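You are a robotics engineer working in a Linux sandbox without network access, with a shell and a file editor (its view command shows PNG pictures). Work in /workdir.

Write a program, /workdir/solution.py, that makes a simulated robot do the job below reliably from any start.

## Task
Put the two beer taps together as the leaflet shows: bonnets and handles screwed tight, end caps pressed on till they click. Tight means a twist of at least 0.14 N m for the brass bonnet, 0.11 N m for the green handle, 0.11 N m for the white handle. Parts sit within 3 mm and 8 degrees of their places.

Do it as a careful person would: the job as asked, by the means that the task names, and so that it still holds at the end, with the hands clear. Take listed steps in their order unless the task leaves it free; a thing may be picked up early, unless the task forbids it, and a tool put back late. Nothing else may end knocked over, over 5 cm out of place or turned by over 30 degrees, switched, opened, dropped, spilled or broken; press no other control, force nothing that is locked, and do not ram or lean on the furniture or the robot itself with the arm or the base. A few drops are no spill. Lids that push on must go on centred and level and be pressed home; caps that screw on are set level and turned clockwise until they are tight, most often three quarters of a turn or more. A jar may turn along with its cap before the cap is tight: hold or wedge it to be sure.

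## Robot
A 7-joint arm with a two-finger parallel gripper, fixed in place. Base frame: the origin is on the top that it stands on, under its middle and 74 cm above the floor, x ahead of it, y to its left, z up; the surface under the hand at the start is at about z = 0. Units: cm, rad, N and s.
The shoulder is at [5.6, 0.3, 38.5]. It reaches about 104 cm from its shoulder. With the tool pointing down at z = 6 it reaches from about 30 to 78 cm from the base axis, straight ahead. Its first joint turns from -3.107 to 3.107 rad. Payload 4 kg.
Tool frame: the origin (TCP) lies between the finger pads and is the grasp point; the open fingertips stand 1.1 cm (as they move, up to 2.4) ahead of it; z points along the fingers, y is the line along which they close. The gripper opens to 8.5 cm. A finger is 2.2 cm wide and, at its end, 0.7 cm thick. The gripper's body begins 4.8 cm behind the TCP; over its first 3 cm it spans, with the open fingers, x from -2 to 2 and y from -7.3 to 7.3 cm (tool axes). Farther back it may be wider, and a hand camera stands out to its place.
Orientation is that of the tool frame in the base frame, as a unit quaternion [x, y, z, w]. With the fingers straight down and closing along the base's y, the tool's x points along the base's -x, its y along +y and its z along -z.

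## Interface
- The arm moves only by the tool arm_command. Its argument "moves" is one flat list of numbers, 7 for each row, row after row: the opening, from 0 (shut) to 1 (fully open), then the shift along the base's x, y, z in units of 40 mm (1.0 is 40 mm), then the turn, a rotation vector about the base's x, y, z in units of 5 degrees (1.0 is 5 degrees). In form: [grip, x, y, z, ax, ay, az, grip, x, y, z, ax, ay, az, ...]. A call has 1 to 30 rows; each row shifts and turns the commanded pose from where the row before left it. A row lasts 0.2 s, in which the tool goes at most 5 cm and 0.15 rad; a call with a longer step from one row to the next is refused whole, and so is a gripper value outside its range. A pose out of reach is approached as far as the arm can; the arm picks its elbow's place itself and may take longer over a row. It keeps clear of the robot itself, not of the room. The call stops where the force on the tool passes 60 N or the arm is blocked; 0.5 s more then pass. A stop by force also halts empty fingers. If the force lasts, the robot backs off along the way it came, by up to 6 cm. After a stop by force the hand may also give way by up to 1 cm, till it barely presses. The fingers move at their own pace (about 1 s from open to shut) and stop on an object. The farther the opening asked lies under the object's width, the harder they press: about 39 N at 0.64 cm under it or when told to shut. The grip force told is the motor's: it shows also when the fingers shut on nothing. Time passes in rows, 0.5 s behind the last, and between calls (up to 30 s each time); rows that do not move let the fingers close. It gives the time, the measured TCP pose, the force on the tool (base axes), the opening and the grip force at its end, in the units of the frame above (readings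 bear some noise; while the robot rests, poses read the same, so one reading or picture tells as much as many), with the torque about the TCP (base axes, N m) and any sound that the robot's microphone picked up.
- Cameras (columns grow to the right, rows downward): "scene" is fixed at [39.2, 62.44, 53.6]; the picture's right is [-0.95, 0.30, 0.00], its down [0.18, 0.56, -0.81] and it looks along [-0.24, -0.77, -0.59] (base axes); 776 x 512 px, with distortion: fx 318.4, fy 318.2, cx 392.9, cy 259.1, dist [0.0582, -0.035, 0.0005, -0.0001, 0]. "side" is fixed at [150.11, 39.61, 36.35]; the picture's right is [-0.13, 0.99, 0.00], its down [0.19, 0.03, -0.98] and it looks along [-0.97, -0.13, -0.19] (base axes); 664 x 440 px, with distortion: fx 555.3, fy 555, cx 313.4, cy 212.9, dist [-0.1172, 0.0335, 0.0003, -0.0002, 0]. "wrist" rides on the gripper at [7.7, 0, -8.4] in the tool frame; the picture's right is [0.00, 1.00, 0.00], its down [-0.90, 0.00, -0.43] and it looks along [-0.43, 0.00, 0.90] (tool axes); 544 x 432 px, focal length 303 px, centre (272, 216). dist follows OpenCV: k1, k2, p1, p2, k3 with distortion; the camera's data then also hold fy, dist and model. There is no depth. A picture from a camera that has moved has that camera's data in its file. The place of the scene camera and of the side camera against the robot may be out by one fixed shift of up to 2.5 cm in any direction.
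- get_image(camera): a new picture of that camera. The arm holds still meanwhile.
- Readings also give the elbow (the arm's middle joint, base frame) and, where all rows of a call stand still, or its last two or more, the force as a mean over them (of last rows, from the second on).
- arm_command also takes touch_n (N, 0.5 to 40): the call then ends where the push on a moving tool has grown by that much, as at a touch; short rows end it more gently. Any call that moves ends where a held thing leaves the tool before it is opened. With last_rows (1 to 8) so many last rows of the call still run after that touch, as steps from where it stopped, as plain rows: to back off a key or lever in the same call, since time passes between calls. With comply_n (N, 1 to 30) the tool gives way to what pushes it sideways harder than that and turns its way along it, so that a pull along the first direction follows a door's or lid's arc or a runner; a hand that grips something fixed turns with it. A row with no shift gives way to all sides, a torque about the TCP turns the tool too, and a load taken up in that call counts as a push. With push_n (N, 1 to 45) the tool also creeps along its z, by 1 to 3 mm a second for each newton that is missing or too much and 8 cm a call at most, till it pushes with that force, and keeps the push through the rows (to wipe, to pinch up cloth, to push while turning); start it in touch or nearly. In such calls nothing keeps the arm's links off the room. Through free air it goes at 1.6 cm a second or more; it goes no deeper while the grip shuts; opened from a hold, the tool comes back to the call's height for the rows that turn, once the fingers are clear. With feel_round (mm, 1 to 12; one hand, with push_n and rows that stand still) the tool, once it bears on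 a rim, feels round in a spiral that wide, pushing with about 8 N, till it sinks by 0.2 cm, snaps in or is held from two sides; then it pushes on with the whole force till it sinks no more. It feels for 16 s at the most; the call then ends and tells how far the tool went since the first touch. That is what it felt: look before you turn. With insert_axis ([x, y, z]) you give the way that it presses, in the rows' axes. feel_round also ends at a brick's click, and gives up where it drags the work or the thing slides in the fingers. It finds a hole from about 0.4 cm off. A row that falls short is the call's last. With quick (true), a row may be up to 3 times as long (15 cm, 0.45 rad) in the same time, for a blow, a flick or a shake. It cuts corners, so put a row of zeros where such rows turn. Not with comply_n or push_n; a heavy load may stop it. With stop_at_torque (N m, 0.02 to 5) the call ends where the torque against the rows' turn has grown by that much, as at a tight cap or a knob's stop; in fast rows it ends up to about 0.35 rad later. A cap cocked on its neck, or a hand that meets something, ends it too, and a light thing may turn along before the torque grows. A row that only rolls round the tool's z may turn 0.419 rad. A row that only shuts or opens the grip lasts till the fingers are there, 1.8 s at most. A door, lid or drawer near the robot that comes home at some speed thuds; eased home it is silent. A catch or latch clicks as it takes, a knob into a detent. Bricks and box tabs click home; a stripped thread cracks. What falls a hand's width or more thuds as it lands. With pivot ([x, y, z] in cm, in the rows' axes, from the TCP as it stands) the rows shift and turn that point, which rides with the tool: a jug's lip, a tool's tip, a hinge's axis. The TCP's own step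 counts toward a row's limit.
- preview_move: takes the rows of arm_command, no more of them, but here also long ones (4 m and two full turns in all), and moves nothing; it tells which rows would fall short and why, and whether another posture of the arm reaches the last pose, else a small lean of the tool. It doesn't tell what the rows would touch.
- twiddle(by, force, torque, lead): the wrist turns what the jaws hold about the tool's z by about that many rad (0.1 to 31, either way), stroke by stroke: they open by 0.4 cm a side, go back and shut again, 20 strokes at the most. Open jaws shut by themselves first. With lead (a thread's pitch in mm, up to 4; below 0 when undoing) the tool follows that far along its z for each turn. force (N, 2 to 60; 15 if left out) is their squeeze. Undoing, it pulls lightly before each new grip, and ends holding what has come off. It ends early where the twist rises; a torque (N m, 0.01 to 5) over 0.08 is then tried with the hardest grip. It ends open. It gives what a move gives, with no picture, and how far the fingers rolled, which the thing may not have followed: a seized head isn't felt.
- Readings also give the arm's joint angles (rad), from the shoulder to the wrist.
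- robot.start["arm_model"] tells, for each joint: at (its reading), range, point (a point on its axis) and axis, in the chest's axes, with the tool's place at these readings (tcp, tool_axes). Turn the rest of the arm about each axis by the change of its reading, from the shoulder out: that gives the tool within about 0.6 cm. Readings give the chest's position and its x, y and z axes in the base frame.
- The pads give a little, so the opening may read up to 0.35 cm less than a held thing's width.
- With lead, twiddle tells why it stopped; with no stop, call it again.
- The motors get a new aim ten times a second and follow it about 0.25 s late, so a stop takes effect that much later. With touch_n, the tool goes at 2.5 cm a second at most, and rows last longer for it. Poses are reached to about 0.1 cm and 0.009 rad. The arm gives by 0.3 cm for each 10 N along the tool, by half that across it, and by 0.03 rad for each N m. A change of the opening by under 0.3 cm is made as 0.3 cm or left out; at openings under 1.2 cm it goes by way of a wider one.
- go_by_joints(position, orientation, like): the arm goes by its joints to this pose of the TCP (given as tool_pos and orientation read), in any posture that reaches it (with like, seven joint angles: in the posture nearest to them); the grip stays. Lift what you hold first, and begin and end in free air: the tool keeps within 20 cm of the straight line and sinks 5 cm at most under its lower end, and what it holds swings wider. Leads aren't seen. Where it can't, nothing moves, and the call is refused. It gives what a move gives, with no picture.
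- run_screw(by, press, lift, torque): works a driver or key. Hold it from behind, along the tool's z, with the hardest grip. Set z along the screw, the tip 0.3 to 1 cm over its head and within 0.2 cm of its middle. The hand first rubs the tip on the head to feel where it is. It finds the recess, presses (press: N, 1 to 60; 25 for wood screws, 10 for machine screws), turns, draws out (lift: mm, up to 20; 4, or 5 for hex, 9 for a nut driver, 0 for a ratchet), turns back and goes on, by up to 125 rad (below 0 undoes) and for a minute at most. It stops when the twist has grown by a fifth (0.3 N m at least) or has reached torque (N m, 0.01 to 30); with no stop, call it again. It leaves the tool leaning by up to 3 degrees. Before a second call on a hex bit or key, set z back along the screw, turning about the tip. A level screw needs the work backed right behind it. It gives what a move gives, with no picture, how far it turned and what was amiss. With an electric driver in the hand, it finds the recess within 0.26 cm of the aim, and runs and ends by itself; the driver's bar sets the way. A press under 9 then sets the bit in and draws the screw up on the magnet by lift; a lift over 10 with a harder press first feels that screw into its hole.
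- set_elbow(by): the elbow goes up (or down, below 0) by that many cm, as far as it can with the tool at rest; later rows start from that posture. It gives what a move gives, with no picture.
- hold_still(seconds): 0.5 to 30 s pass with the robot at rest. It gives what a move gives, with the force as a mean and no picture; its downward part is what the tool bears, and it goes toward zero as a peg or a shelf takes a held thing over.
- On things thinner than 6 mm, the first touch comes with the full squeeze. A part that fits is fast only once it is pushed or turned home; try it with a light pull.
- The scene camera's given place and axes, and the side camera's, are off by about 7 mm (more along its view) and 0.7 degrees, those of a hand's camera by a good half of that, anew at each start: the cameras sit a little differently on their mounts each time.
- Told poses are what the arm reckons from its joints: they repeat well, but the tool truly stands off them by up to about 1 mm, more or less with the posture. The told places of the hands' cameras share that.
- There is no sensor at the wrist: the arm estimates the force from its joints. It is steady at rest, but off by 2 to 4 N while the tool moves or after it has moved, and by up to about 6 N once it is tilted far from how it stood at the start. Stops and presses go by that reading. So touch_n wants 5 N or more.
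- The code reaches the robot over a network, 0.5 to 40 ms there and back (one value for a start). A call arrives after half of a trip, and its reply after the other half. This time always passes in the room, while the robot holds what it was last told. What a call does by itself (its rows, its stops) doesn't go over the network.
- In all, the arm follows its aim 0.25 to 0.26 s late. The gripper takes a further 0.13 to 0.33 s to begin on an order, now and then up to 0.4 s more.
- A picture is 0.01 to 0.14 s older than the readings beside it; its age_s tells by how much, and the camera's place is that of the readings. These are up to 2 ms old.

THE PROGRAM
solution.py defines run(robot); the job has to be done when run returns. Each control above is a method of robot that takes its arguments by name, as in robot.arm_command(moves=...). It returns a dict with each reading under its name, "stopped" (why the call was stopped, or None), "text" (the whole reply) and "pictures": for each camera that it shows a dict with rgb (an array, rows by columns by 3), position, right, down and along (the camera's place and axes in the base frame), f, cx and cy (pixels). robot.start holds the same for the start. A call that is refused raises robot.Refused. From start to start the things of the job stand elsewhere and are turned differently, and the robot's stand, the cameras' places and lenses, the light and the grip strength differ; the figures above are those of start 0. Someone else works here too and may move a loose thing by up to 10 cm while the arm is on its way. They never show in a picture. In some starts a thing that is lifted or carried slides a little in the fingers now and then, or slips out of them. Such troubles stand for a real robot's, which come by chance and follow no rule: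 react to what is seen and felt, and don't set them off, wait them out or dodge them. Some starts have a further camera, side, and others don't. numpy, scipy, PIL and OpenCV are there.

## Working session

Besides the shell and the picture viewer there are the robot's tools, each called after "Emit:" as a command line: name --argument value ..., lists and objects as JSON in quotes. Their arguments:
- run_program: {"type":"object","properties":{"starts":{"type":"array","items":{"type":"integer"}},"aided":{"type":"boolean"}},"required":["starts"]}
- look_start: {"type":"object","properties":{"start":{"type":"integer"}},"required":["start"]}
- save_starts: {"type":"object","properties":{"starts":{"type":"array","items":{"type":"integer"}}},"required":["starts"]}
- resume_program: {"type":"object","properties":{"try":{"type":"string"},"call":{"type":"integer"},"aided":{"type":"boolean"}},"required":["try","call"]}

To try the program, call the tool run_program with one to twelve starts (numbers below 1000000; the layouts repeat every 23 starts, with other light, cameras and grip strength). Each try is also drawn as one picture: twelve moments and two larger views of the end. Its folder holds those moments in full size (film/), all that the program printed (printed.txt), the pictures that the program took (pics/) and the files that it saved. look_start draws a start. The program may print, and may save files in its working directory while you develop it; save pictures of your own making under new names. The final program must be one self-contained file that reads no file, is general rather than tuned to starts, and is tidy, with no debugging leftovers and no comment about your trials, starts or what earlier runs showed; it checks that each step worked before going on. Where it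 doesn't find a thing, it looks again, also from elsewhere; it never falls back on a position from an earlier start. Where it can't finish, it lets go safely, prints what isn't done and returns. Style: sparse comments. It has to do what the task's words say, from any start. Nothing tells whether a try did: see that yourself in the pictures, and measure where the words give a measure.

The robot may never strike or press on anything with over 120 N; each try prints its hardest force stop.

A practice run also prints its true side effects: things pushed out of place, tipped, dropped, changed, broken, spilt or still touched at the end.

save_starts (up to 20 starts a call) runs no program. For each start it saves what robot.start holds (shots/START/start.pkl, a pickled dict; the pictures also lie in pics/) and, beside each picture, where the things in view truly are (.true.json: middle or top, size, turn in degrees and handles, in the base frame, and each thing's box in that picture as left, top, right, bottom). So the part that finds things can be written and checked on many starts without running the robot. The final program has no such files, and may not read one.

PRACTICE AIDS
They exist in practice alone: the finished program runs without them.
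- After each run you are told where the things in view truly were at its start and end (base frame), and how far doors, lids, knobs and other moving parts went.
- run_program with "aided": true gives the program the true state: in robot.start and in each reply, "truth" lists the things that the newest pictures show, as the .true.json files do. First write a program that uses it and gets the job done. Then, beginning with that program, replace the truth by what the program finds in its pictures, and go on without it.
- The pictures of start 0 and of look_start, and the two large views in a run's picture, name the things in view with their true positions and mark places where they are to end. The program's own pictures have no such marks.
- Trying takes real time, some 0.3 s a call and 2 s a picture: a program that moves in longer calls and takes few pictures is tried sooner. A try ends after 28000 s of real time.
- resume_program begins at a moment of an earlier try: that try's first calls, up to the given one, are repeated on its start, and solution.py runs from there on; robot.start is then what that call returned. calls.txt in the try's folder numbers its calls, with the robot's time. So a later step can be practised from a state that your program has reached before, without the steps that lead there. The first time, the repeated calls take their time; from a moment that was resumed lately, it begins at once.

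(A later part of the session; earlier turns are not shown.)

```bash
cd /workdir; cat s_room.py; cat rs.sh lg.sh
```

```text
STEM_PLACES = ((-5, -0.5), (5, -0.5))
STEM_WIDTH, STEM_STEP, STEM_TIP, PIN_TIP = 0.8, 21.1, 22.4, 29.4
TRAY_PLACE = (0, -5.75)

# slot: its place on the board; seat: its foot's height when home; play: its way from there to the front stops;
# grip: where the fingertips go on it.
Tray = namedtuple("Tray", "name wire detail slot seat play grip width turn lean")
PAN = Tray("drip pan", PAN_WIRE, PAN_WIRE, (0, -6.45, 1), 1.2, 0.18, (0, -4.13, 0.8), 0.27, 180, 0)
GRID = Tray("drip grid", GRID_WIRE, GRID_DETAIL, (0, 6, 2.2), 2.9, 0.3, (0, -3.32, 0.85), 2.2, 90, 15)

# waist: how far over its foot it is gripped; seat and top: its foot and upper face when home;
# slack: the tilt from which it rights itself when set down.
Kind = namedtuple("Kind", "shape width waist seat top torque slack")
SEAL = Kind(RING_SHAPE, 1.78, 0.4, 17.7, 18.5, 0, 40)
RING = Kind(RING_SHAPE, 1.78, 0.4, 18.5, 19.3, 0, 40)
BONNET = Kind(BONNET_SHAPE, 3., 1.6, 17., 19.8, 0.25, 20)
COLLAR = Kind(COLLAR_SHAPE, 1.89, 0.7, 19.8, 21.2, 0, 25)
HANDLE = Kind(HANDLE_SHAPE, 2.86, 5.6, 21.2, 28.7, 0.19, 5)
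CAP = Kind(CAP_SHAPE, 3., 0.62, 28.7, 30.55, 0, 25)

Part = namedtuple("Part", "name kind colour tap slot")
PARTS = [Part("first seal", SEAL, BLACK, 0, (-7.5, -10)), Part("second seal", SEAL, BLACK, 1, (-2.5, -10)),
         Part("first friction ring", RING, WHITE, 0, (2.5, -10)), Part("second friction ring", RING, WHITE, 1, (7.5, -10)),
         Part("first bonnet", BONNET, BRASS, 0, (-5, 2)), Part("second bonnet", BONNET, BRASS, 1, (5, 2)),
         Part("first collar", COLLAR, GREY, 0, (-7.5, -4.5)), Part("second collar", COLLAR, GREY, 1, (-2.5, -4.5)),
         Part("green handle", HANDLE, GREEN, 0, (5, 9)), Part("white handle", HANDLE, WHITE, 1, (-5, 9)),
         Part("orange cap", CAP, ORANGE, 0, (2.5, -4.5)), Part("blue cap", CAP, BLUE, 1, (7.5, -4.5))]


def has_colour(views, part, foot, axis):
    """Tell the part from those of the same shape."""
    seen = tint_of(views, part.kind.shape, foot, axis)
    colours = [other.colour for other in PARTS if other.kind.shape == part.kind.shape]
    return min(colours, key=lambda colour: norm(seen - paint(colour))) == part.colour


def block(*sides):
    return np.stack(np.meshgrid(*sides, indexing="ij"), -1).reshape(-1, len(sides))


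def hand_points(gap):
    """Points on the fingers, the gripper's body, the camera and the wrist, in the tool frame."""
    pad, tip = gap / 2, tip_lead(gap)
    half = np.vstack([block((-1.1, -0.4, 0.4, 1.1), (pad, pad + 0.7), tip - np.arange(0, 4, 0.8)),
                      block((-1.8, 1.8), (pad + 1, pad + 2.6), (tip - 4, -3.4)),
                      block((-2, 2), (0, 2.5, pad + 3.1), (-4.8, -7)),
                      block((-5.5, -2.5, 3, 6.5, 10), (0, 2.2, 4.5), (-7.2, -11)),
                      block((-4, 0, 4), (0, 4), (-15, -19, -23, -28))])
    return np.vstack([half, half * [1, -1, 1]])


class Room:
    """What the hand has to keep clear of: flat tops, round rods and the leaflet behind the parts board."""

    def __init__(self, tower, board, tray_board, skyline, waiting):
        self.board = board
        self.tops = [(pose, plate.size, plate.top) for pose, plate in zip((tower, board, tray_board), PLATES)]
        self.tops.append((tower.moved(*TRAY_PLACE), (17.8, 8.5), 3.35))
        rods = [(tower(0, 7.5, 0), tower(0, 7.5, 15), 3.2), (tower(-7, 7.5, 15.5), tower(7, 7.5, 15.5), 3.3),
                (at_height(SHOULDER, 0), SHOULDER, 8)]
        for (x, y), side in zip(STEM_PLACES, (-1, 1)):
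            rods += [(tower(x, 7, 15.5), tower(x, y, 15.5), 2.4), (tower(x, -2, 14), tower(x, -3.4, 11.5), 1.6),
                     (tower(x, y, 17), tower(x, y, skyline - 1), 2),
                     (tower(-0.7, TRAY_PLACE[1] + 3.35 * side, 4.2), tower(0.7, TRAY_PLACE[1] + 3.35 * side, 4.2), 0.6),
                     (tray_board(5.5 * side, 2, 1.7), tray_board(5.5 * side, 10, 1.7), 0.7)]
        for part in PARTS:
            radius, height = np.max(part.kind.shape.profile, 0) if part in waiting else (0.2, 1)
            rods.append((board(*part.slot, 1.2), board(*part.slot, max(1.3, 1 + height - 0.7 * radius)), radius + 0.1))
        self.starts, self.ends, self.radii = (np.array(column) for column in zip(*rods))

    def ground(self, points):
        return np.max([top * (abs(pose.local(points)[..., :2]) < np.array(size) / 2).all(-1)
                       for pose, size, top in self.tops], 0)

    def clearance(self, points):
        lines, offsets = self.ends - self.starts, points[:, None] - self.starts
        along = np.clip((offsets * lines).sum(-1) / norm(lines) ** 2, 0, 1)
        x, y, z = self.board.local(points).T
        leaflet = np.max([19.5 + 0.55 * z - y, z - 29, -14 - x], 0)
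        return min((norm(offsets - along[..., None] * lines) - self.radii).min(), leaflet.min(),
                   (points[:, 2] - self.ground(points)).min() + 0.5)

    def clearance_along(self, places, yaw, lean, gap):
        """The least room that the hand has on straight lines through the places."""
        way = np.vstack([np.linspace(a, b, int(norm(b - a) / 1.5) + 2) for a, b in zip(places, places[1:])])
        return self.clearance((way[:, None] + hand_points(gap) @ tool_axes(yaw, lean).T).reshape(-1, 3))

    def way_in(self, p, yaw, lean, gap):
        """From where the hand can come down and then in along its fingers to p, and how much room it has."""
        axes = tool_axes(yaw, lean)
        wrist = p - WRIST_BACK * axes[:, 2]
        unfolded = norm((wrist - SHOULDER)[:2]) > 25
        if abs(yaw - azimuth(wrist) - 180) < 150 and unfolded and (into_reach(p, axes) == p).all():
            for back in (4, 9, 15):
                entry = p + UP * 0.9 - back * axes[:, 2]
                room = self.clearance_along([p, p + UP * 0.9, entry, at_height(entry, 32)], yaw, lean, gap)
                if room > 0.1 and (into_reach(entry, axes) == entry).all():
                    return entry, room
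        return None, 0

    def viewpoints(self, target):
        """Up to three poses, each with its entry, from which the camera sees the target from different sides."""
        found, sights = [], []
        for distance, lean, turn in product((9, 15, 22), (10, -25, -50), (0, 120, -120, 60, -60, 90, -90, 30, -30)):
            yaw = azimuth(target) + 180 + turn
            axes = tool_axes(yaw, lean)
            p = target - distance * axes[:, 2]
            eye = p + axes @ CAMERA
            sight = (eye - target) / norm(eye - target)
            if len(found) < 3 and all(norm(sight - other) > 0.45 for other in sights):
                entry, _ = self.way_in(p, yaw, lean, FULL_OPENING)
                if entry is not None and self.clearance(np.linspace(target + 2 * sight, eye, 20)) > 0:
                    found.append((entry, p, yaw, lean))
                    sights.append(sight)
        return found

    def grasp_place(self, kind, foot, axis, yaw, lean):
        """The tool's place for gripping the part, as deep as the ground allows; None if that is too shallow."""
        axes, waist = tool_axes(yaw, lean), foot + axis * kind.waist
        floor = foot[2] - rest_height(kind.shape, axis)
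        slant, lying = np.sin(np.radians(lean)), norm(axis[:2])
        aside, depth = (0.9 - 0.55 * lying) * slant * (waist[2] - floor < 1.1), 0.8 - 0.6 * lying * abs(slant)
        tips = waist + axes @ [-aside, 0, depth]
        corners = tips + block((-1.1, 1.1), np.array([-1, 1]) * (kind.width / 2 + 1.2), (0,)) @ axes.T
        ground = np.maximum(self.ground(corners), floor - 0.15)
        lift = max(0, (ground - corners[:, 2]).max() + 0.08)
        if lift * -axes[2, 2] < depth - 0.1 * lying + 0.45 * abs(axis @ axes[:, 1]):
            return tips + UP * lift - axes[:, 2] * tip_lead(kind.width)
        return None


def new_things(before, after, room, middle, size, cell=0.25):
    """Places where something of this size has turned up between two sets of pictures, the plainest first."""
    marks, kernel = [], np.ones((3, 3))
    for old, new in zip(before, after):
        uv = old.project(new.on_plane(1))
        was = old.sample(old.log, uv)
        was += np.median(new.log - was, axis=(0, 1))
        change = norm(np.maximum(0, np.maximum(new.log - cv2.dilate(was, kernel), cv2.erode(was, kernel) - new.log)))
        backdrop = np.log(cv2.medianBlur(new.rgb.astype(np.uint8), 51) + np.float32(12))
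        stands_out = np.clip(norm(new.log - backdrop) - norm(was - backdrop), 0, change)
        marks.append(cv2.GaussianBlur(np.minimum(stands_out, 0.6) * new.clear * old.sample(old.clear, uv), (0, 0), 3))
    span = np.arange(-40, 40, cell)
    points = block(span, span, (0,)) + at_height(middle, 0)
    points[:, 2] = room.ground(points)
    votes = np.array([[view.sample(mark, view.project(points + UP * z)) for view, mark in zip(after, marks)]
                      for z in (0.7, 1.7, 2.7)])
    score = (np.sqrt(np.sort(votes, 1)[:, -4:-1]).mean(1) ** 2).max(0)
    score = cv2.GaussianBlur(score.reshape(len(span), -1), (0, 0), 0.3 * size / cell).ravel()
    places = []
    while len(places) < 4:
        places.append((points[score.argmax()], score.max()))
        score[norm((points - places[-1][0])[:, :2]) < 1.5 + 0.6 * size] = 0
    return places
#!/bin/bash
# condensed recovery log
r=${1%.*}; s=${1#*.}; f=$(printf "/workdir/runs/%03d_start%s/log.txt" $r $s)
grep "^==\|WHERE\|RESULT\|!!\|find_shape\|best_grasp\|set_aside\|slipped\|Traceback\|Error" $f | sed 's/  */ /g; s/TRUE \[[^]]*\] y[-0-9.]* \(t[0-9]*\) rel.*/\1/; s/cpu.*//; s/best_grasp -> (\[[^]]*\]/bg/; s/find_shape -> (\[[^]]*\]/fs/; s/WHERE \[.\[[^]]*\]/@/; s/board \[[^]]*\]//; s/ yaw [-0-9.]*.\]//; s/ call [0-9]*//' | tr '\n' ';' | sed 's/==/\n==/g' | cut -c1-${2:-700}
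#!/bin/bash
# lg.sh run.start from-pattern [lines]
r=${1%.*}; s=${1#*.}; f=$(printf "/workdir/runs/%03d_start%s/log.txt" $r $s)
grep -A${3:-40} -m1 -- "$2" $f | sed 's/stopped in row \([0-9]*\): the force on the tool changed by as much as was.*/touch\1/; s/  */ /g' | cut -c1-${4:-170}
```

```bash
cd /workdir; cat s_job.py
```

```text
def polar(radius, angle, z):
    return at_height(SHOULDER, z) + spin(angle)[:, 0] * radius


class Job:
    def __init__(self, robot):
        self.robot, self.arm = robot, Arm(robot)
        self.mount = np.zeros(7)
        self.skyline = STEM_TIP
        self.stem_places = np.array([(*place, 0.) for place in STEM_PLACES])
        self.bed = (*TRAY_PLACE, 0)
        self.chance = np.random.default_rng(0)
        self.done = []

    def room(self, without=None):
        waiting = [part for part in PARTS if part.name not in self.done and part.name != without]
        return Room(self.tower, self.board, self.tray_board, self.skyline, waiting)

    def look(self):
        arm = self.arm
        return View(self.robot.get_image(camera="wrist")["pictures"]["wrist"], self.mount, arm.pos, arm.axes, arm.gap)

    def look_from(self, *pose):
        self.arm.move(pose, roughly=True)
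        return self.look()

    def travel(self, p, yaw, lean=0., hang=2.5, roughly=False):
        """Go to a pose by way of a height at which what hangs below the tool clears the taps."""
        arm, z = self.arm, self.skyline + 2 + hang
        arm.move((at_height(arm.aim, max(z, arm.aim[2])),), roughly=True)
        if abs(arm.reply["joint angles"][2]) > 1.2 and not arm.held_width:
            self.take_posture()
        arm.move((at_height(p, max(z, p[2])), yaw, lean), roughly=True)
        if abs(arm.reply["joint angles"][2]) > 0.5:
            arm.read(self.robot.set_elbow(by=20))
            arm.sync()
        arm.move((at_height(p, max(z, p[2])), yaw, lean), (p,), roughly=roughly)

    def take_posture(self):
        """Bring the elbow up over the line from the shoulder to the hand."""
        arm, z = self.arm, self.skyline + 17
        arm.go((at_height(arm.aim, z),))
        arm.read(self.robot.go_by_joints(position=polar(40, -20, z).tolist(), like=UPRIGHT_JOINTS,
                                         orientation=Rotation.from_matrix(tool_axes(160)).as_quat().tolist()))
        arm.sync()

    def find_plates(self):
        """Look over the table for the tower and the two boards, from further places if need be."""
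        views, self.arm.opening = [], FULL_OPENING
        for places in (((32, -20), (46, 10), (60, 30)), ((50, 50), (62, 5), (48, -25), (34, -55))):
            self.travel(polar(*places[0], 40), places[0][1] + 180, -12)
            views += [self.look_from(polar(radius, angle, 40), angle + 180, -12) for radius, angle in places]
            if not self.mount.any():
                self.mount[:3] = fit_fingers(views)
                for view in views:
                    view.set_mount(self.mount)
                    view.mask_fingers()
            found = {plate.name: find_plate(views, plate) for plate in PLATES}
            missing = [name for name, (_, likeness) in found.items() if likeness < 0.55]
            if not missing:
                return views, {name: pose for name, (pose, _) in found.items()}
        raise Trouble(f"the {missing[0]} is nowhere to be seen")

    def survey(self):
        """Measure the plates, and at first the camera's error on its mount, from all round the tower."""
        views, poses = self.find_plates()
        over = poses[TOWER.name](0, -2, self.skyline + 10)
        views += [self.look_from(over, azimuth(over) + turn, 0) for turn in (310, 225, 135, 50)]
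        poses, self.mount, support = fit_plates(views, poses, self.mount, not self.done)
        if min(support.values()) < 60:
            raise Trouble("the outlines of the tower and the boards are unclear")
        self.tower, self.board, self.tray_board = (poses[plate.name] for plate in PLATES)

    def in_place(self, views, plate, pose):
        poses, _, support = fit_plates(views, {plate.name: pose}, self.mount, False, (5, 3, 2))
        return support[plate.name] > 15 and norm(poses[plate.name].origin - pose.origin) < 0.6

    def stem(self, tap, z):
        return self.tower(self.stem_places[tap]) + UP * z

    def feel_stems(self):
        """Pinch each stem from two sides to learn just where the tool meets it."""
        arm = self.arm
        arm.opening = 2.4
        for tap, turns in enumerate(((90, 180), (180, 90))):
            self.travel(self.stem(tap, 26), self.tower.yaw + turns[0])
            for turn in turns:
                for _ in range(3):
                    arm.move((self.stem(tap, 22), self.tower.yaw + turn))
                    arm.grip(0.2)
                    if abs(arm.gap - STEM_WIDTH) > 0.2:
                        raise Trouble("a tap's stem is not where it was seen")
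                    across = spin(turn)[:, 1]
                    miss = (self.tower.local(arm.pos) - self.stem_places[tap]) @ across
                    self.stem_places[tap] += across * miss
                    arm.grip(2.4)
                    if abs(miss) < 0.08:
                        break

    def view_tray(self, foot, yaw, height, out):
        """Two pictures from the front, from as low as the tower allows."""
        arm, room, guess = self.arm, self.room(), Pose(*foot[:2], yaw)
        arm.opening = FULL_OPENING
        while True:
            poses = [(guess(side * 6, -out, height), yaw + 90 + side * 35, 8) for side in (1, -1)]
            if all(room.clearance_along([p for p, _, _ in poses], *pose[1:], FULL_OPENING) > 0.1 for pose in poses):
                break
            height += 3
        if min(room.clearance_along([arm.aim, poses[0][0]], turn, 8, FULL_OPENING) for turn in (arm.yaw, poses[0][1])) < 0.1:
            self.travel(*poses[0])
        return [self.look_from(*pose) for pose in poses]

    def find_tray(self, tray, foot, yaw, astray):
        """Find the pan or grid where it is expected, else further round; returns its foot and axes, and the views."""
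        widenings = [foot, self.tray_board(0, 0, 1.5), self.tower(-12, -4, 1.5), self.tower(2, -4, 2)]
        for middle in widenings if astray else [None] + widenings:
            if middle is not None:
                foot, axes, _ = find_wire(self.view_tray(middle, yaw, 27, 4), tray.wire, middle, yaw, (-1, 0, 1))
                if norm(foot[:2]) < 22:
                    continue
                yaw = self.tower.yaw + wrap(heading(axes[:, 0]) - self.tower.yaw, 180)
            views = self.view_tray(foot, yaw, 18, 6.5)
            seen, axes, strength = find_wire(views, tray.wire, foot, yaw, (0,))
            if norm(seen - foot) < 2.5 and strength > (0.55 if middle is None else 0.48):
                return seen, axes, views
        raise Trouble(f"the {tray.name} is nowhere to be seen")

    def grasp_tray(self, tray, foot, axes):
        arm = self.arm
        yaw = heading(axes[:, 0]) + tray.turn
        p = foot + axes @ tray.grip - tool_axes(yaw, tray.lean)[:, 2] * tip_lead(tray.width)
        arm.opening = tray.width + 1.5
        arm.move((p + spin(yaw - tray.turn) @ [0, -4, 8], yaw, tray.lean), (p + UP * 3.5,))
        seen, _, strength = fit_wire([self.look()], tray.wire, foot, axes, [.6, .6, 0, 0, 0, 1], [.2, .2, 1, 1, 1, 1])
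        if strength < 0.3 or norm(seen - foot) > 0.5 or not arm.descend_onto(p):
            raise Slipped(f"the {tray.name} is no longer there")
        arm.clamp(tray.width)

    def set_tray_down(self, tray, bed, far, search):
        """Carry it in under the spouts, land it, draw it to the front stops and centre it from there."""
        arm = self.arm
        yaw, back = bed.yaw + tray.turn, spin(bed.yaw)[:, 1]
        p = bed(*tray.grip) + UP * tray.seat - tool_axes(yaw, tray.lean)[:, 2] * tip_lead(tray.width) + 0.05 * back
        if far:
            arm.move((at_height(arm.aim, p[2] + 4.5),), (p - 6 * back + UP * 4.2, yaw), (p + UP * 2,))
        else:
            arm.move((at_height(arm.aim, p[2] + 2),), (p + UP * 2, yaw))
        arm.descend_onto(p + UP * 1.5, (0.2, 0))
        arm.go((p - UP,), step=0.3, touch_n=6)
        if search and arm.pos[2] > p[2] + 0.2:
            arm.press(8, feel_round=4)
        arm.shift(-(tray.play + 0.3) * back, step=0.05, touch_n=5)
        arm.shift(tray.play * back, step=0.05)
        arm.shift(-UP * 0.6, step=0.2, touch_n=5)

    def fit_tray(self, tray):
        """Put the pan or grid in its place, looking and correcting until it sits level and centred."""
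        arm, astray = self.arm, False
        foot, yaw = self.tray_board(*tray.slot), self.tray_board.yaw
        for attempt in range(9):
            foot, axes, views = self.find_tray(tray, foot, yaw, astray)
            yaw = heading(axes[:, 0])
            far, seated = norm((foot - self.tower(*TRAY_PLACE, 0))[:2]) > 3, False
            if not far:
                if not self.in_place(views, TOWER, self.tower):
                    raise Trouble("the tower has moved")
                foot, axes, _ = fit_wire(views, tray.detail, foot, axes, [.1, .1, .1, 4, 1, 1], [.1, .1, .1, 1, 1, 1])
                off = foot - self.tower(*TRAY_PLACE, tray.seat)
                seated = norm(off) < 0.7 and off[2] < 0.17 and axes[2, 2] > np.cos(np.radians(2.5))
                if seated and norm(off[:2]) < 0.15 + 0.02 * attempt:
                    self.bed = (*self.tower.local(foot)[:2], wrap(yaw - self.tower.yaw, 180))
                    return
            try:
                self.grasp_tray(tray, foot, axes)
                if seated:
                    arm.shift(-at_height(off, 0), step=0.05, touch_n=6)
                else:
                    self.set_tray_down(tray, self.tower.moved(*self.bed), far, search=attempt > 2)
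                foot, yaw, astray = self.tower(*TRAY_PLACE, tray.seat), self.tower.yaw, False
            except Slipped:
                yaw, astray = arm.yaw - tray.turn, True
                foot = at_height(arm.pos - spin(yaw) @ tray.grip, foot[2])
            arm.grip(tray.width + 1.3)
            arm.move((arm.aim + UP * 3,), (at_height(arm.aim + spin(yaw) @ [0, -6, 0], min(arm.aim[2] + 9, 17)),))
        raise Trouble(f"the {tray.name} would not settle in its place")

    def sweep(self):
        """Pictures that between them show the table all round the tower and the parts board."""
        self.arm.opening = FULL_OPENING
        self.travel(*self.sweep_poses[0])
        return [self.look_from(*pose) for pose in self.sweep_poses]

    def remember_table(self):
        eyes = [self.tower(x, y, 46) for x, y in ((-16, -8), (0, -16), (-2, 16), (14, 12), (14, -8))]
        eyes += [self.board(x, y, 46) for x, y in ((6, -4), (14, 10), (4, 18))]
        self.sweep_poses = [(eye - tool_axes(azimuth(eye) + 180, -15) @ CAMERA, azimuth(eye) + 180, -15) for eye in eyes]
        self.table_before = self.sweep()

    def inspect(self, part, near, least=0.25):
        """Look closely at a place from several sides; returns the part's foot and axis if it lies there."""
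        arm, room, shape = self.arm, self.room(part.name), part.kind.shape
        near, views = at_height(near, room.ground(near)), []
        arm.opening = FULL_OPENING
        for entry, p, yaw, lean in room.viewpoints(near + UP):
            self.travel(entry, yaw, lean, roughly=True)
            views.append(self.look_from(p))
            arm.move((entry,), roughly=True)
        if len(views) < 2:
            return None
        foot, axis, strength = find_shape(views, shape, near)
        if shape.holes[0] == shape.holes[1] and axis[2] < 0:
            foot, axis = foot + axis * shape.profile[-1][1], -axis
        others = [other for other in PARTS if other.name not in self.done and other is not part]
        is_another = any(norm(foot - self.board(*other.slot, PARTS_BOARD.top)) < 1.1 for other in others)
        return (foot, axis) if strength > least and not is_another and has_colour(views, part, foot, axis) else None

    def search(self, part):
        """Find a part that has gone astray, by what has changed on the table; returns its foot and axis."""
        for least in (0.25, 0.12):
            views = self.sweep()
            if not (self.in_place(views, TOWER, self.tower) and self.in_place(views, PARTS_BOARD, self.board)):
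                raise Trouble("the tower or the parts board has moved")
            size = part.kind.shape.profile[-1][1]
            for place, _ in new_things(self.table_before, views, self.room(part.name), self.tower(14, 0, 0), size):
                found = self.inspect(part, place, least)
                if found:
                    return found
        raise Trouble(f"the {part.name} is nowhere to be seen")

    def best_grasp(self, part, foot, axis, options):
        """Of the options (cost, yaw, lean, ...) the cheapest that leaves the hand room; returns (entry, option)."""
        room, best = self.room(part.name), (np.inf, None, None)
        for cost, yaw, lean, *rest in sorted(options):
            yaw = unwound(yaw, foot)
            p = room.grasp_place(part.kind, foot, axis, yaw, lean) if cost < best[0] else None
            if p is not None:
                entry, clearance = room.way_in(p, yaw, lean, part.kind.width + 1.4)
                cost += 60 * max(0, 0.45 - min(clearance, room.clearance_along([p, p], yaw, lean, part.kind.width)))
                if entry is not None and cost < best[0]:
                    best = cost, entry, (yaw, lean, *rest)
        return best[1:]

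    def take(self, part, foot, axis):
        """Close in on the part from the entry, grip it and note where its foot lies in the tool frame."""
        arm = self.arm
        p = self.room(part.name).grasp_place(part.kind, foot, axis, arm.yaw, arm.lean)
        if p is None or not (arm.go((p + UP * 0.9,), step=1., touch_n=10) and arm.descend_onto(p, (0.3, 0))):
            raise Slipped(f"the fingers could not get round the {part.name}")
        arm.clamp(part.kind.width)
        self.hold = (foot - arm.pos) @ arm.axes * [1, 0, 1]

    def pick(self, part, foot):
        """Take a part that stands upright; false if it is not there or the hand has no room."""
        arm, kind = self.arm, part.kind
        options = [(0.1 * abs(turn) + abs(lean) + self.chance.random(), azimuth(foot) + 180 + turn, lean)
                   for turn in range(-135, 136, 15) for lean in (0, -4, -8, -13, -19, -25)]
        self.entry, grasp = self.best_grasp(part, foot, UP, options)
        if grasp is None:
            return False
        arm.opening = kind.width + 1.4
        self.travel(self.entry, *grasp)
        foot, strength = fit_shape([self.look()], kind.shape, foot, UP, np.eye(3)[:2], [1.2, 1.2])
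        if strength < 0.65:
            return False
        self.take(part, foot, UP)
        return True

    def turn_over(self, part, foot, axis):
        """Move a fallen part to the empty tray board, turning it towards upright as far as the hand can."""
        tilt = np.degrees(np.arccos(np.clip(axis[2], -1, 1)))
        wanted = tilt if tilt < 110 else tilt - 90
        if 15 < tilt < 165:
            ways = [(heading(axis), wanted), (heading(axis) + 180, -wanted)]
        else:
            ways = product(range(0, 360, 20), (0,) if tilt < 90 else (-90, 90))
        options, leans = [], range(LEANS[0], LEANS[1] + 1, 10)
        for (yaw, turn), lean in product(ways, leans):
            end = np.clip(lean + turn, *LEANS)
            short = abs(lean + turn - end)
            cost, end = (short, end) if short <= part.kind.slack else (100, lean)
            options.append((cost + 0.3 * abs(lean) + 8 * self.chance.random(), yaw, lean, end))
        self.entry, grasp = self.best_grasp(part, foot, axis, options)
        if grasp is None and abs(tilt - 90) < 20 and part.kind is not HANDLE:
            length = part.kind.shape.profile[-1][1]
            part = part._replace(kind=part.kind._replace(width=length, waist=length / 2))
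            by_its_faces = [(abs(lean), heading(axis) + side, lean, lean) for lean in leans for side in (90, -90)]
            self.entry, grasp = self.best_grasp(part, foot, axis, by_its_faces)
        if grasp is None:
            raise Trouble(f"the {part.name} lies where the hand cannot get at it")
        self.arm.opening = part.kind.width + 1.4
        self.travel(self.entry, *grasp[:2])
        self.take(part, foot, axis)
        self.arm.move((self.arm.aim + UP * 0.9,), (self.entry,), step=2)
        self.set_aside(part, grasp[2], axis @ self.arm.axes)

    def set_aside(self, part, lean, held_axis):
        """Put the held part down on the empty tray board, so that the hand can next come at it from its top."""
        arm, room, gap = self.arm, self.room(part.name), part.kind.width + 1.4

        def ease(choice):
            spot, yaw = choice
            top = heading(tool_axes(yaw, lean) @ held_axis)
            now, *after = (min(0.6, room.way_in(spot + UP - 2 * tool_axes(*pose)[:, 2], *pose, gap)[1]) for pose in (
                (yaw, lean), (unwound(top, spot), LEANS[0]), (unwound(top + 180, spot), LEANS[1])))
            return 3 * now + max(after) - 0.001 * abs(yaw - azimuth(spot) - 180) + 0.05 * self.chance.random()

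        spots = [self.tray_board(x, y, TRAY_BOARD.top) for x, y in ((0, -5), (-3, -6), (3, -6))]
        spot, yaw = max(((p, azimuth(p) + turn) for p in spots for turn in range(45, 316, 15)), key=ease)
        axes = tool_axes(yaw, lean)
        p = spot - axes[:, 2] * tip_lead(part.kind.width)
        self.travel(p + UP * (3 + part.kind.waist), yaw, lean, hang=2.5 + part.kind.waist)
        self.last_seen = spot
        arm.go((p,), step=0.3, touch_n=6)
        arm.shift(UP * 0.08)
        arm.grip(gap)
        arm.move((arm.aim + UP * 0.5,), (arm.aim + UP * 0.5 - 5 * axes[:, 2],), step=1.)

    def fetch(self, part, astray):
        """Get the part into the fingers, upright, wherever and however it lies."""
        if not astray and self.pick(part, self.last_seen):
            return
        for _ in range(5):
            self.last_seen, axis = self.inspect(part, self.last_seen) or self.search(part)
            if axis[2] > np.cos(np.radians(9)) and self.pick(part, self.last_seen):
                return
            self.turn_over(part, self.last_seen, axis)
        raise Trouble(f"the {part.name} would not stand up")

    def foot(self):
        return self.arm.pos + self.arm.axes @ self.hold

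    def over_stem(self, part, z, yaw=None):
        """The tool's place that has the held part's foot on the tap's axis at this height."""
        axes = tool_axes(self.arm.yaw if yaw is None else yaw, self.arm.lean)
        return self.stem(part.tap, z) - axes @ self.hold

    def carry(self, part, z):
        """Lift the part and bring it over its tap, keeping away from the table's edge."""
        arm, yaw = self.arm, self.tower.yaw + 180
        arm.move((arm.aim + UP * 1.5,), (self.entry,), step=2)
        goal = self.over_stem(part, z, yaw)
        height = max(goal[2], self.skyline + 2 + self.hold[2])
        between = self.tower(np.clip(self.tower.local(arm.aim)[0], 18, 22), 0, height)
        if self.room(part.name).clearance_along([arm.aim, between], arm.yaw, arm.lean, arm.gap) < 0.5:
            between = at_height(arm.aim, height)
        arm.move((between,), (at_height(goal, height), yaw), (goal,))

    def look_at_held(self, part, depth):
        """See where the part sits in the fingers, allowing it to have slid up or down by depth."""
        view = self.look()
        seen, _ = fit_shape([view], part.kind.shape, self.foot(), UP, spin(self.arm.yaw).T, [1.4, 0.1, depth],
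                            masked=False, doubt=0.1 * depth)
        self.hold = self.hold + (seen - self.foot()) @ self.arm.axes * [1, 0, 1]
        return view

    def feel_foot(self, part, tip):
        """Touch the tip with the rim of the part's foot to learn how far the foot hangs."""
        arm = self.arm
        aside = spin(arm.yaw)[:, 1] * (part.kind.shape.profile[0][0] - 0.42)
        if not (arm.descend_onto(self.over_stem(part, tip + 0.9) + aside, (0.4, 0))
                and arm.go((self.over_stem(part, tip - 1) + aside,), step=0.25, touch_n=6)):
            self.hold = self.hold + (tip - self.foot()[2]) * UP @ arm.axes
        arm.move((arm.aim + UP * 1.5,), (self.over_stem(part, tip + 1.5),))

    def thread(self, part):
        """Carry the part to its tap and slip it over the tip; set it aside if it will not go on."""
        arm, kind = self.arm, part.kind
        tip = PIN_TIP if kind is CAP else STEM_TIP
        self.carry(part, tip + 2.2)
        for _ in range(3):
            if not self.in_place([self.look_at_held(part, 1.4)], TOWER, self.tower):
                self.survey()
                self.travel(self.over_stem(part, tip + 2.2), self.tower.yaw + 180, arm.lean, hang=self.hold[2])
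            self.feel_foot(part, tip)
            self.look_at_held(part, 0)
            arm.descend_onto(self.over_stem(part, tip + 0.5), (0.3, 0))
            arm.go((self.over_stem(part, kind.seat - 0.6),), step=0.3, touch_n=7)
            if self.foot()[2] > tip - 0.3:
                arm.press(10, feel_round=3)
            if self.foot()[2] < tip - 0.25:
                return
            arm.move((arm.aim + UP,), (self.over_stem(part, tip + 2.2),))
        self.set_aside(part, arm.lean, UP @ arm.axes)
        raise Slipped(f"the {part.name} would not go on its tap")

    def work_down(self, part):
        """Twist the seal to and fro over the stem's step, then push it down."""
        arm, straight = self.arm, self.arm.yaw
        for n in range(14):
            if self.foot()[2] < STEM_STEP - 0.5:
                arm.go((self.over_stem(part, part.kind.seat - 1),), step=0.5)
                return
            yaw = straight - 25 * (-1) ** n
            arm.aim = arm.aim + 0.6 * at_height(arm.pos - self.over_stem(part, 0), 0)
            arm.go((self.over_stem(part, self.foot()[2] - 1 - 0.05 * n, yaw), yaw), step=0.3)

    def screw(self, part):
        arm = self.arm
        arm.held_width = None
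        for _ in range(3):
            arm.read(self.robot.twiddle(by=28, force=20, torque=part.kind.torque, lead=1.25))
            arm.sync()
            arm.opening = arm.gap
            if "torque asked" in (arm.stopped or ""):
                return True
        return False

    def drive(self, part):
        """Take the held part home along the stem; false if a thread did not come tight."""
        arm, kind = self.arm, part.kind
        if kind is SEAL:
            self.work_down(part)
        elif kind is CAP:
            arm.press(16)
        else:
            for _ in range(2):
                if self.foot()[2] > kind.seat + (0.85 if kind.torque else 0.3):
                    arm.press(10, feel_round=2)
        return self.screw(part) if kind.torque else True

    def click(self):
        """Press on, harder each time, until the cap is heard to snap."""
        arm = self.arm
        for newtons in (28, 37, 45):
            if "snap" not in arm.heard:
                arm.press(newtons)
        if "snap" not in arm.heard:
            arm.shift(-0.35 * UP, step=0.1)

    def feel_top(self, part):
        """Let go and press the fingertips down astride the stem; returns the height where they stop."""
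        arm, kind = self.arm, part.kind
        gap = 0.4 if kind is CAP else 1.2
        clear = (PIN_TIP if kind is CAP else STEM_TIP) + kind.shape.profile[-1][1] + 0.6
        arm.grip(kind.width + 1.2)
        arm.move((self.stem(part.tap, clear + tip_lead(gap)), self.tower.yaw + 180, 0))
        arm.grip(gap)
        arm.go((self.stem(part.tap, kind.top - 1.2 + tip_lead(gap)),), step=0.4, touch_n=16)
        if kind is CAP and arm.stopped and abs(arm.pos[2] - tip_lead(gap) - kind.top) < 0.5:
            self.click()
        top = arm.pos[2] - tip_lead(gap)
        arm.shift(UP * 2)
        arm.grip(kind.width + 1.4)
        return top

    def regrip(self, part, top):
        arm, kind = self.arm, part.kind
        self.hold = np.array([0, 0, tip_lead(kind.width) + max(0.08, kind.waist - 0.8)])
        arm.descend_onto(self.over_stem(part, top - kind.top + kind.seat), (0.5, 0))
        arm.clamp(kind.width)

    def assemble(self, part):
        """Fit one part, and feel that it sits at its height; a part that gets away is looked for and fetched again."""
        arm, kind = self.arm, part.kind
        self.last_seen, top = self.board(*part.slot, PARTS_BOARD.top), 0
        for attempt in range(9):
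            try:
                if top > kind.top - 0.3:
                    self.regrip(part, top)
                else:
                    self.fetch(part, astray=attempt > 0)
                    self.thread(part)
                    arm.heard = ""
                tight = self.drive(part)
            except Slipped:
                tight, top = False, 0
                arm.grip(kind.width + 1.4)
                if norm(self.stem(part.tap, kind.top + 4) - arm.pos) > 9:
                    if arm.pos[2] < self.entry[2]:
                        arm.move((arm.aim + UP * 0.5,), (self.entry,))
                    continue
            top = self.feel_top(part)
            if tight and -0.3 < top - kind.top < 0.25 and (kind is not CAP or "snap" in arm.heard):
                self.skyline = max(self.skyline, kind.seat + kind.shape.profile[-1][1])
                return
        raise Trouble(f"the {part.name} would not go home")

    def let_go(self):
        """Lower what is held until it bears, open the fingers and rise."""
        arm = self.arm
        if arm.held_width:
            arm.held_width = None
            arm.go((at_height(arm.aim, 2.5),), step=0.4, touch_n=6)
        arm.grip(min(arm.gap + 1.5, FULL_OPENING))
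        if self.done[1:]:
            arm.go((at_height(arm.aim, max(arm.aim[2], self.skyline + 10)),), touch_n=15)
        else:
            arm.shift(UP * 3, touch_n=15)

    def insist(self, step, *things):
        """Do a step; after a setback measure the table anew and try again."""
        for tries_left in (2, 1, 0):
            try:
                return step(*things)
            except Trouble:
                if not tries_left:
                    raise
                self.let_go()
                self.survey()

    def run(self):
        self.take_posture()
        self.survey()
        for tray in (PAN, GRID):
            self.insist(self.fit_tray, tray)
            self.done.append(tray.name)
        self.remember_table()
        self.insist(self.feel_stems)
        for part in PARTS:
            self.insist(self.assemble, part)
            self.done.append(part.name)


def run(robot):
    job = Job(robot)
    try:
        job.run()
    except (Trouble, robot.Refused) as trouble:
        left = [thing.name for thing in (PAN, GRID, *PARTS) if thing.name not in job.done]
        print(f"Stopped: {trouble}. Not done: {', '.join(left)}.")
    job.let_go()
```

```bash
cd /workdir; ./rs.sh 36.20 900; echo; echo ------; grep -n -B14 -A4 "forearm" runs/036_start20/log.txt | cut -c1-220 | tail -60
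```

```text
== drip pan t 31.6;
== drip grid t 89.4;
== first seal t 177.1; bg (196.40 0)) t0; @ tower [13.48 -5.28 0.9 ]  tilt 90; !! thread Slipped let fall t0; fs [ 0.5 0.85 -0.17] -0.23) ; fs [ 0.89 -0.45 0.09] 0.74) ; @ tower [13.48 -5.28 0.9 ]  tilt 90; bg (153.39 25 -55.00)) t90; set_aside -> None ; fs [0. 0. 1.] 0.96) ; bg (149.63 0)) ; fs [-0.2 0.54 0.82] -0.53) ; !! inspect Trouble the arm was stopped on its way (stopped in row 5: the arm was blocked (forearm on something outside); the commanded pose is now the measured one) t90; !! search Trouble the arm was stopped on its way (stopped in row 5: the arm was blocked (forearm on something outside); the commanded pose is now the measured one) t90; @ tower [-3.62 9.3 2.1 ]  tilt 90; !! fetch Trouble the arm was stopped on its way (stopped in row 5: the arm was blocked (forearm on something outside); the commanded pose is now the measured one) t90;!! assemble Trouble the arm was stop
== first seal t 483.8; bg (196.37 0)) t90; fs [ 0.97 -0.26 -0.01] -0.22) ; !! inspect Trouble the arm was stopped on its way (stopped in row 5: the arm was blocked (forearm on something outside); the commanded pose is now the measured one) t90; !! search Trouble the arm was stopped on its way (stopped in row 5: the arm was blocked (forearm on something outside); the commanded pose is now the measured one) t90; @ tower [-3.59 9.34 2.1 ]  tilt 90; !! fetch Trouble the arm was stopped on its way (stopped in row 5: the arm was blocked (forearm on something outside); the commanded pose is now the measured one) t90;!! assemble Trouble the arm was stopped on its way (stopped in row 5: the arm was blocked (forearm on something outside); the commanded pose is now the measured one) t90;
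== first seal t 599.8; bg (196.38 0)) t90; fs [-0.97 0.26 0.01] -0.22) ; !! inspect Trouble the arm was stopped on its way (stopped in row 5: the arm was blocked (forearm on something outside); the commanded pose is now the measured one) t90; !! search Trouble the arm was stopped on its way (stopped in row 5: the arm was blocked (forearm on something outside); the commanded pose is now the measured one) t90; @ tower [-3.61 9.35 2.1 ]  tilt 90; !! fetch Trouble the arm was stopped on its way (stopped in row 5: the arm was blocked (forearm on something outside); the commanded pose is now the measured one) t90;!! assemble Trouble the arm was stopped on its way (stopped in row 5: the arm was blocked (forearm on something outside); the commanded pose is now the measured one) t90;

------
136-      in_place -> True  TRUE [71.1, 21.6, 1.4] y45.0 t0 rel [-8.61 28.34 33.42] j[ 0.7 -0.5]
137-      new_things -> (([38.45 11.44  1.2 ] 0.28) ([38.95  9.44  1.2 ] 0.14) ([38.45 13.44  1.2 ] 0.07) ([54.7  35.44  1.  ] 0.07))  cpu 0.5
138:        #293 arm {} [30.88 18.06 13.08] F [1.6, -0.5, 1.4] gap 8.5   stopped in row 5: the arm was blocked (forearm on something outside);  
139:      !! inspect Trouble the arm was stopped on its way (stopped in row 5: the arm was blocked (forearm on something outside); the commanded pose is now the measured one) TRUE [38.3, 11.7, 2.1] y-46.0 t90 rel [-1.82 
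140:    !! search Trouble the arm was stopped on its way (stopped in row 5: the arm was blocked (forearm on something outside); the commanded pose is now the measured one) TRUE [38.3, 11.7, 2.1] y-46.0 t90 rel [-1.82 -0.
141-    WHERE ['[38.3 11.7  2.1] tower [-3.62  9.3   2.1 ] board [-32.54   6.16   2.1 ] tilt 90 yaw -46.0']
142:  !! fetch Trouble the arm was stopped on its way (stopped in row 5: the arm was blocked (forearm on something outside); the commanded pose is now the measured one) TRUE [38.3, 11.7, 2.1] y-46.0 t90 rel [-1.82 -0.06 
143:!! assemble Trouble the arm was stopped on its way (stopped in row 5: the arm was blocked (forearm on something outside); the commanded pose is now the measured one) TRUE [38.3, 11.7, 2.1] y-46.0 t90 rel [-1.82 -0.06
144-  #295 arm {'touch_n': 15} [30.9  18.01 32.4 ] F [1.6, 1.0, 1.3] gap 8.5    
145-let_go -> None  TRUE [38.3, 11.7, 2.1] y-46.0 t90 rel [-16.37  -0.13  27.29] j[0.4 0.2]
146-    #298 elbow [0.421, -0.155, 0.672, 2.014, 0.133, 1.04, -0.15]
147-    find_plate -> (P(48.00 8.72 51.0) 0.74)  cpu 0.6
--
152-survey -> None (P(47.88 8.82 52.2) P(65.69 30.43 45.1) P(27.15 -10.09 39.3) [-0.38  0.55  0.48  0.03  0.48 -0.2   0.01]) TRUE [38.3, 11.7, 2.1] y-46.0 t90 rel [ 2.11 11.76 30.19] j[0.5 1. ]
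153-== first seal call 313 t 483.8
154-      best_grasp -> ([67.48 18.06  8.37] (196.37 0))  TRUE [38.3, 11.7, 2.1] y-46.0 t90 rel [ 2.11 11.76 30.19] j[0.5 1. ]
155-      fit_shape -> ([67.79 18.04  1.  ] 0.28)  cpu 0.0
156-    pick -> False  TRUE [71.1, 21.6, 1.4] y45.0 t0 rel [ 4.45 -2.52  6.83] j[1.1 0.3]
157-      #327 elbow [0.284, 0.822, 0.25, 1.08, -0.372, 1.215, -1.803]
158-      find_shape -> ([67.15 18.33  1.63] [ 0.97 -0.26 -0.01] -0.22)  cpu 4.7
159-    inspect -> None  TRUE [71.1, 21.6, 1.4] y45.0 t0 rel [ 4.37  2.74 13.85] j[ 1.1 -0.1]
160-      sweep -> (view view view view view view)  TRUE [71.1, 21.6, 1.4] y45.0 t0 rel [-9.05 28.42 33.11] j[ 0.6 -0.2]
161-        fit_plates -> ({P(47.91 8.84 52.2)} [-0.38  0.55  0.48  0.03  0.48 -0.2   0.01] {363})  cpu 0.1
162-      in_place -> True  TRUE [71.1, 21.6, 1.4] y45.0 t0 rel [-9.05 28.42 33.11] j[ 0.6 -0.2]
163-        fit_plates -> ({P(65.65 30.48 45.2)} [-0.38  0.55  0.48  0.03  0.48 -0.2   0.01] {347})  cpu 0.1
164-      in_place -> True  TRUE [71.1, 21.6, 1.4] y45.0 t0 rel [-9.05 28.42 33.11] j[ 0.6 -0.2]
165-      new_things -> (([38.46 11.13  1.2 ] 0.30) ([39.46  9.38  1.2 ] 0.12) ([38.46 13.13  1.2 ] 0.08) ([36.71 12.13  1.2 ] 0.06))  cpu 0.5
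166:        #359 arm {} [31.19 18.14 13.28] F [1.1, 0.8, 1.1] gap 8.5   stopped in row 5: the arm was blocked (forearm on something outside);  
167:      !! inspect Trouble the arm was stopped on its way (stopped in row 5: the arm was blocked (forearm on something outside); the commanded pose is now the measured one) TRUE [38.3, 11.7, 2.1] y-46.0 t90 rel [-2.11 
168:    !! search Trouble the arm was stopped on its way (stopped in row 5: the arm was blocked (forearm on something outside); the commanded pose is now the measured one) TRUE [38.3, 11.7, 2.1] y-46.0 t90 rel [-2.11  0.
169-    WHERE ['[38.3 11.7  2.1] tower [-3.59  9.34  2.1 ] board [-32.59   6.19   2.1 ] tilt 90 yaw -46.0']
170:  !! fetch Trouble the arm was stopped on its way (stopped in row 5: the arm was blocked (forearm on something outside); the commanded pose is now the measured one) TRUE [38.3, 11.7, 2.1] y-46.0 t90 rel [-2.11  0.28 
171:!! assemble Trouble the arm was stopped on its way (stopped in row 5: the arm was blocked (forearm on something outside); the commanded pose is now the measured one) TRUE [38.3, 11.7, 2.1] y-46.0 t90 rel [-2.11  0.28
172-  #361 arm {'touch_n': 15} [31.14 18.16 32.44] F [0.4, 1.1, 1.0] gap 8.5    
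173-let_go -> None  TRUE [38.3, 11.7, 2.1] y-46.0 t90 rel [-16.39   0.13  27.29] j[0.4 0.2]
174-    #364 elbow [0.579, -0.182, 0.792, 2.014, 0.18, 1.051, -0.208]
175-    find_plate -> (P(48.00 8.72 51.0) 0.74)  cpu 0.6
--
180-survey -> None (P(47.90 8.83 52.3) P(65.69 30.45 45.2) P(27.13 -10.07 39.3) [-0.38  0.55  0.48  0.03  0.48 -0.2   0.01]) TRUE [38.3, 11.7, 2.1] y-46.0 t90 rel [ 1.84 11.83 30.13] j[0.6 1.2]
181-== first seal call 379 t 599.8
182-      best_grasp -> ([67.49 18.08  8.37] (196.38 0))  TRUE [38.3, 11.7, 2.1] y-46.0 t90 rel [ 1.84 11.83 30.13] j[0.6 1.2]
183-      fit_shape -> ([67.49 17.85  1.  ] 0.29)  cpu 0.0
184-    pick -> False  TRUE [71.1, 21.6, 1.4] y45.0 t0 rel [ 4.58 -2.48  6.82] j[1.1 0.4]
185-      #393 elbow [0.262, 0.819, 0.199, 1.08, -0.335, 1.208, -1.82]
186-      find_shape -> ([67.91 18.19  1.66] [-0.97  0.26  0.01] -0.22)  cpu 4.8
187-    inspect -> None  TRUE [71.1, 21.6, 1.4] y45.0 t0 rel [ 4.36  2.74 13.82] j[ 1.1 -0.1]
188-      sweep -> (view view view view view view)  TRUE [71.1, 21.6, 1.4] y45.0 t0 rel [-8.97 28.42 33.1 ] j[ 0.6 -0.3]
189-        fit_plates -> ({P(47.90 8.84 52.3)} [-0.38  0.55  0.48  0.03  0.48 -0.2   0.01] {376})  cpu 0.1
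190-      in_place -> True  TRUE [71.1, 21.6, 1.4] y45.0 t0 rel [-8.97 28.42 33.1 ] j[ 0.6 -0.3]
191-        fit_plates -> ({P(65.62 30.46 45.2)} [-0.38  0.55  0.48  0.03  0.48 -0.2   0.01] {400})  cpu 0.1
192-      in_place -> True  TRUE [71.1, 21.6, 1.4] y45.0 t0 rel [-8.97 28.42 33.1 ] j[ 0.6 -0.3]
193-      new_things -> (([38.47 11.15  1.2 ] 0.33) ([39.47  9.4   1.2 ] 0.14) ([38.22 13.15  1.2 ] 0.09) ([47.72 33.9   0.  ] 0.06))  cpu 0.6
194:        #425 arm {} [30.97 17.73 13.38] F [1.2, 0.7, 0.7] gap 8.5   stopped in row 5: the arm was blocked (forearm on something outside);  
195:      !! inspect Trouble the arm was stopped on its way (stopped in row 5: the arm was blocked (forearm on something outside); the commanded pose is now the measured one) TRUE [38.3, 11.7, 2.1] y-46.0 t90 rel [-2.49 
196:    !! search Trouble the arm was stopped on its way (stopped in row 5: the arm was blocked (forearm on something outside); the commanded pose is now the measured one) TRUE [38.3, 11.7, 2.1] y-46.0 t90 rel [-2.49 -0.
197-    WHERE ['[38.3 11.7  2.1] tower [-3.61  9.35  2.1 ] board [-32.61   6.2    2.1 ] tilt 90 yaw -46.0']
198:  !! fetch Trouble the arm was stopped on its way (stopped in row 5: the arm was blocked (forearm on something outside); the commanded pose is now the measured one) TRUE [38.3, 11.7, 2.1] y-46.0 t90 rel [-2.49 -0.22 
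199:!! assemble Trouble the arm was stopped on its way (stopped in row 5: the arm was blocked (forearm on something outside); the commanded pose is now the measured one) TRUE [38.3, 11.7, 2.1] y-46.0 t90 rel [-2.49 -0.22
200-  #427 arm {'touch_n': 15} [31.03 17.63 32.46] F [1.3, 0.2, 0.8] gap 8.5    
201-let_go -> None  TRUE [38.3, 11.7, 2.1] y-46.0 t90 rel [-17.08  -0.54  26.79] j[0.4 0.2]
```

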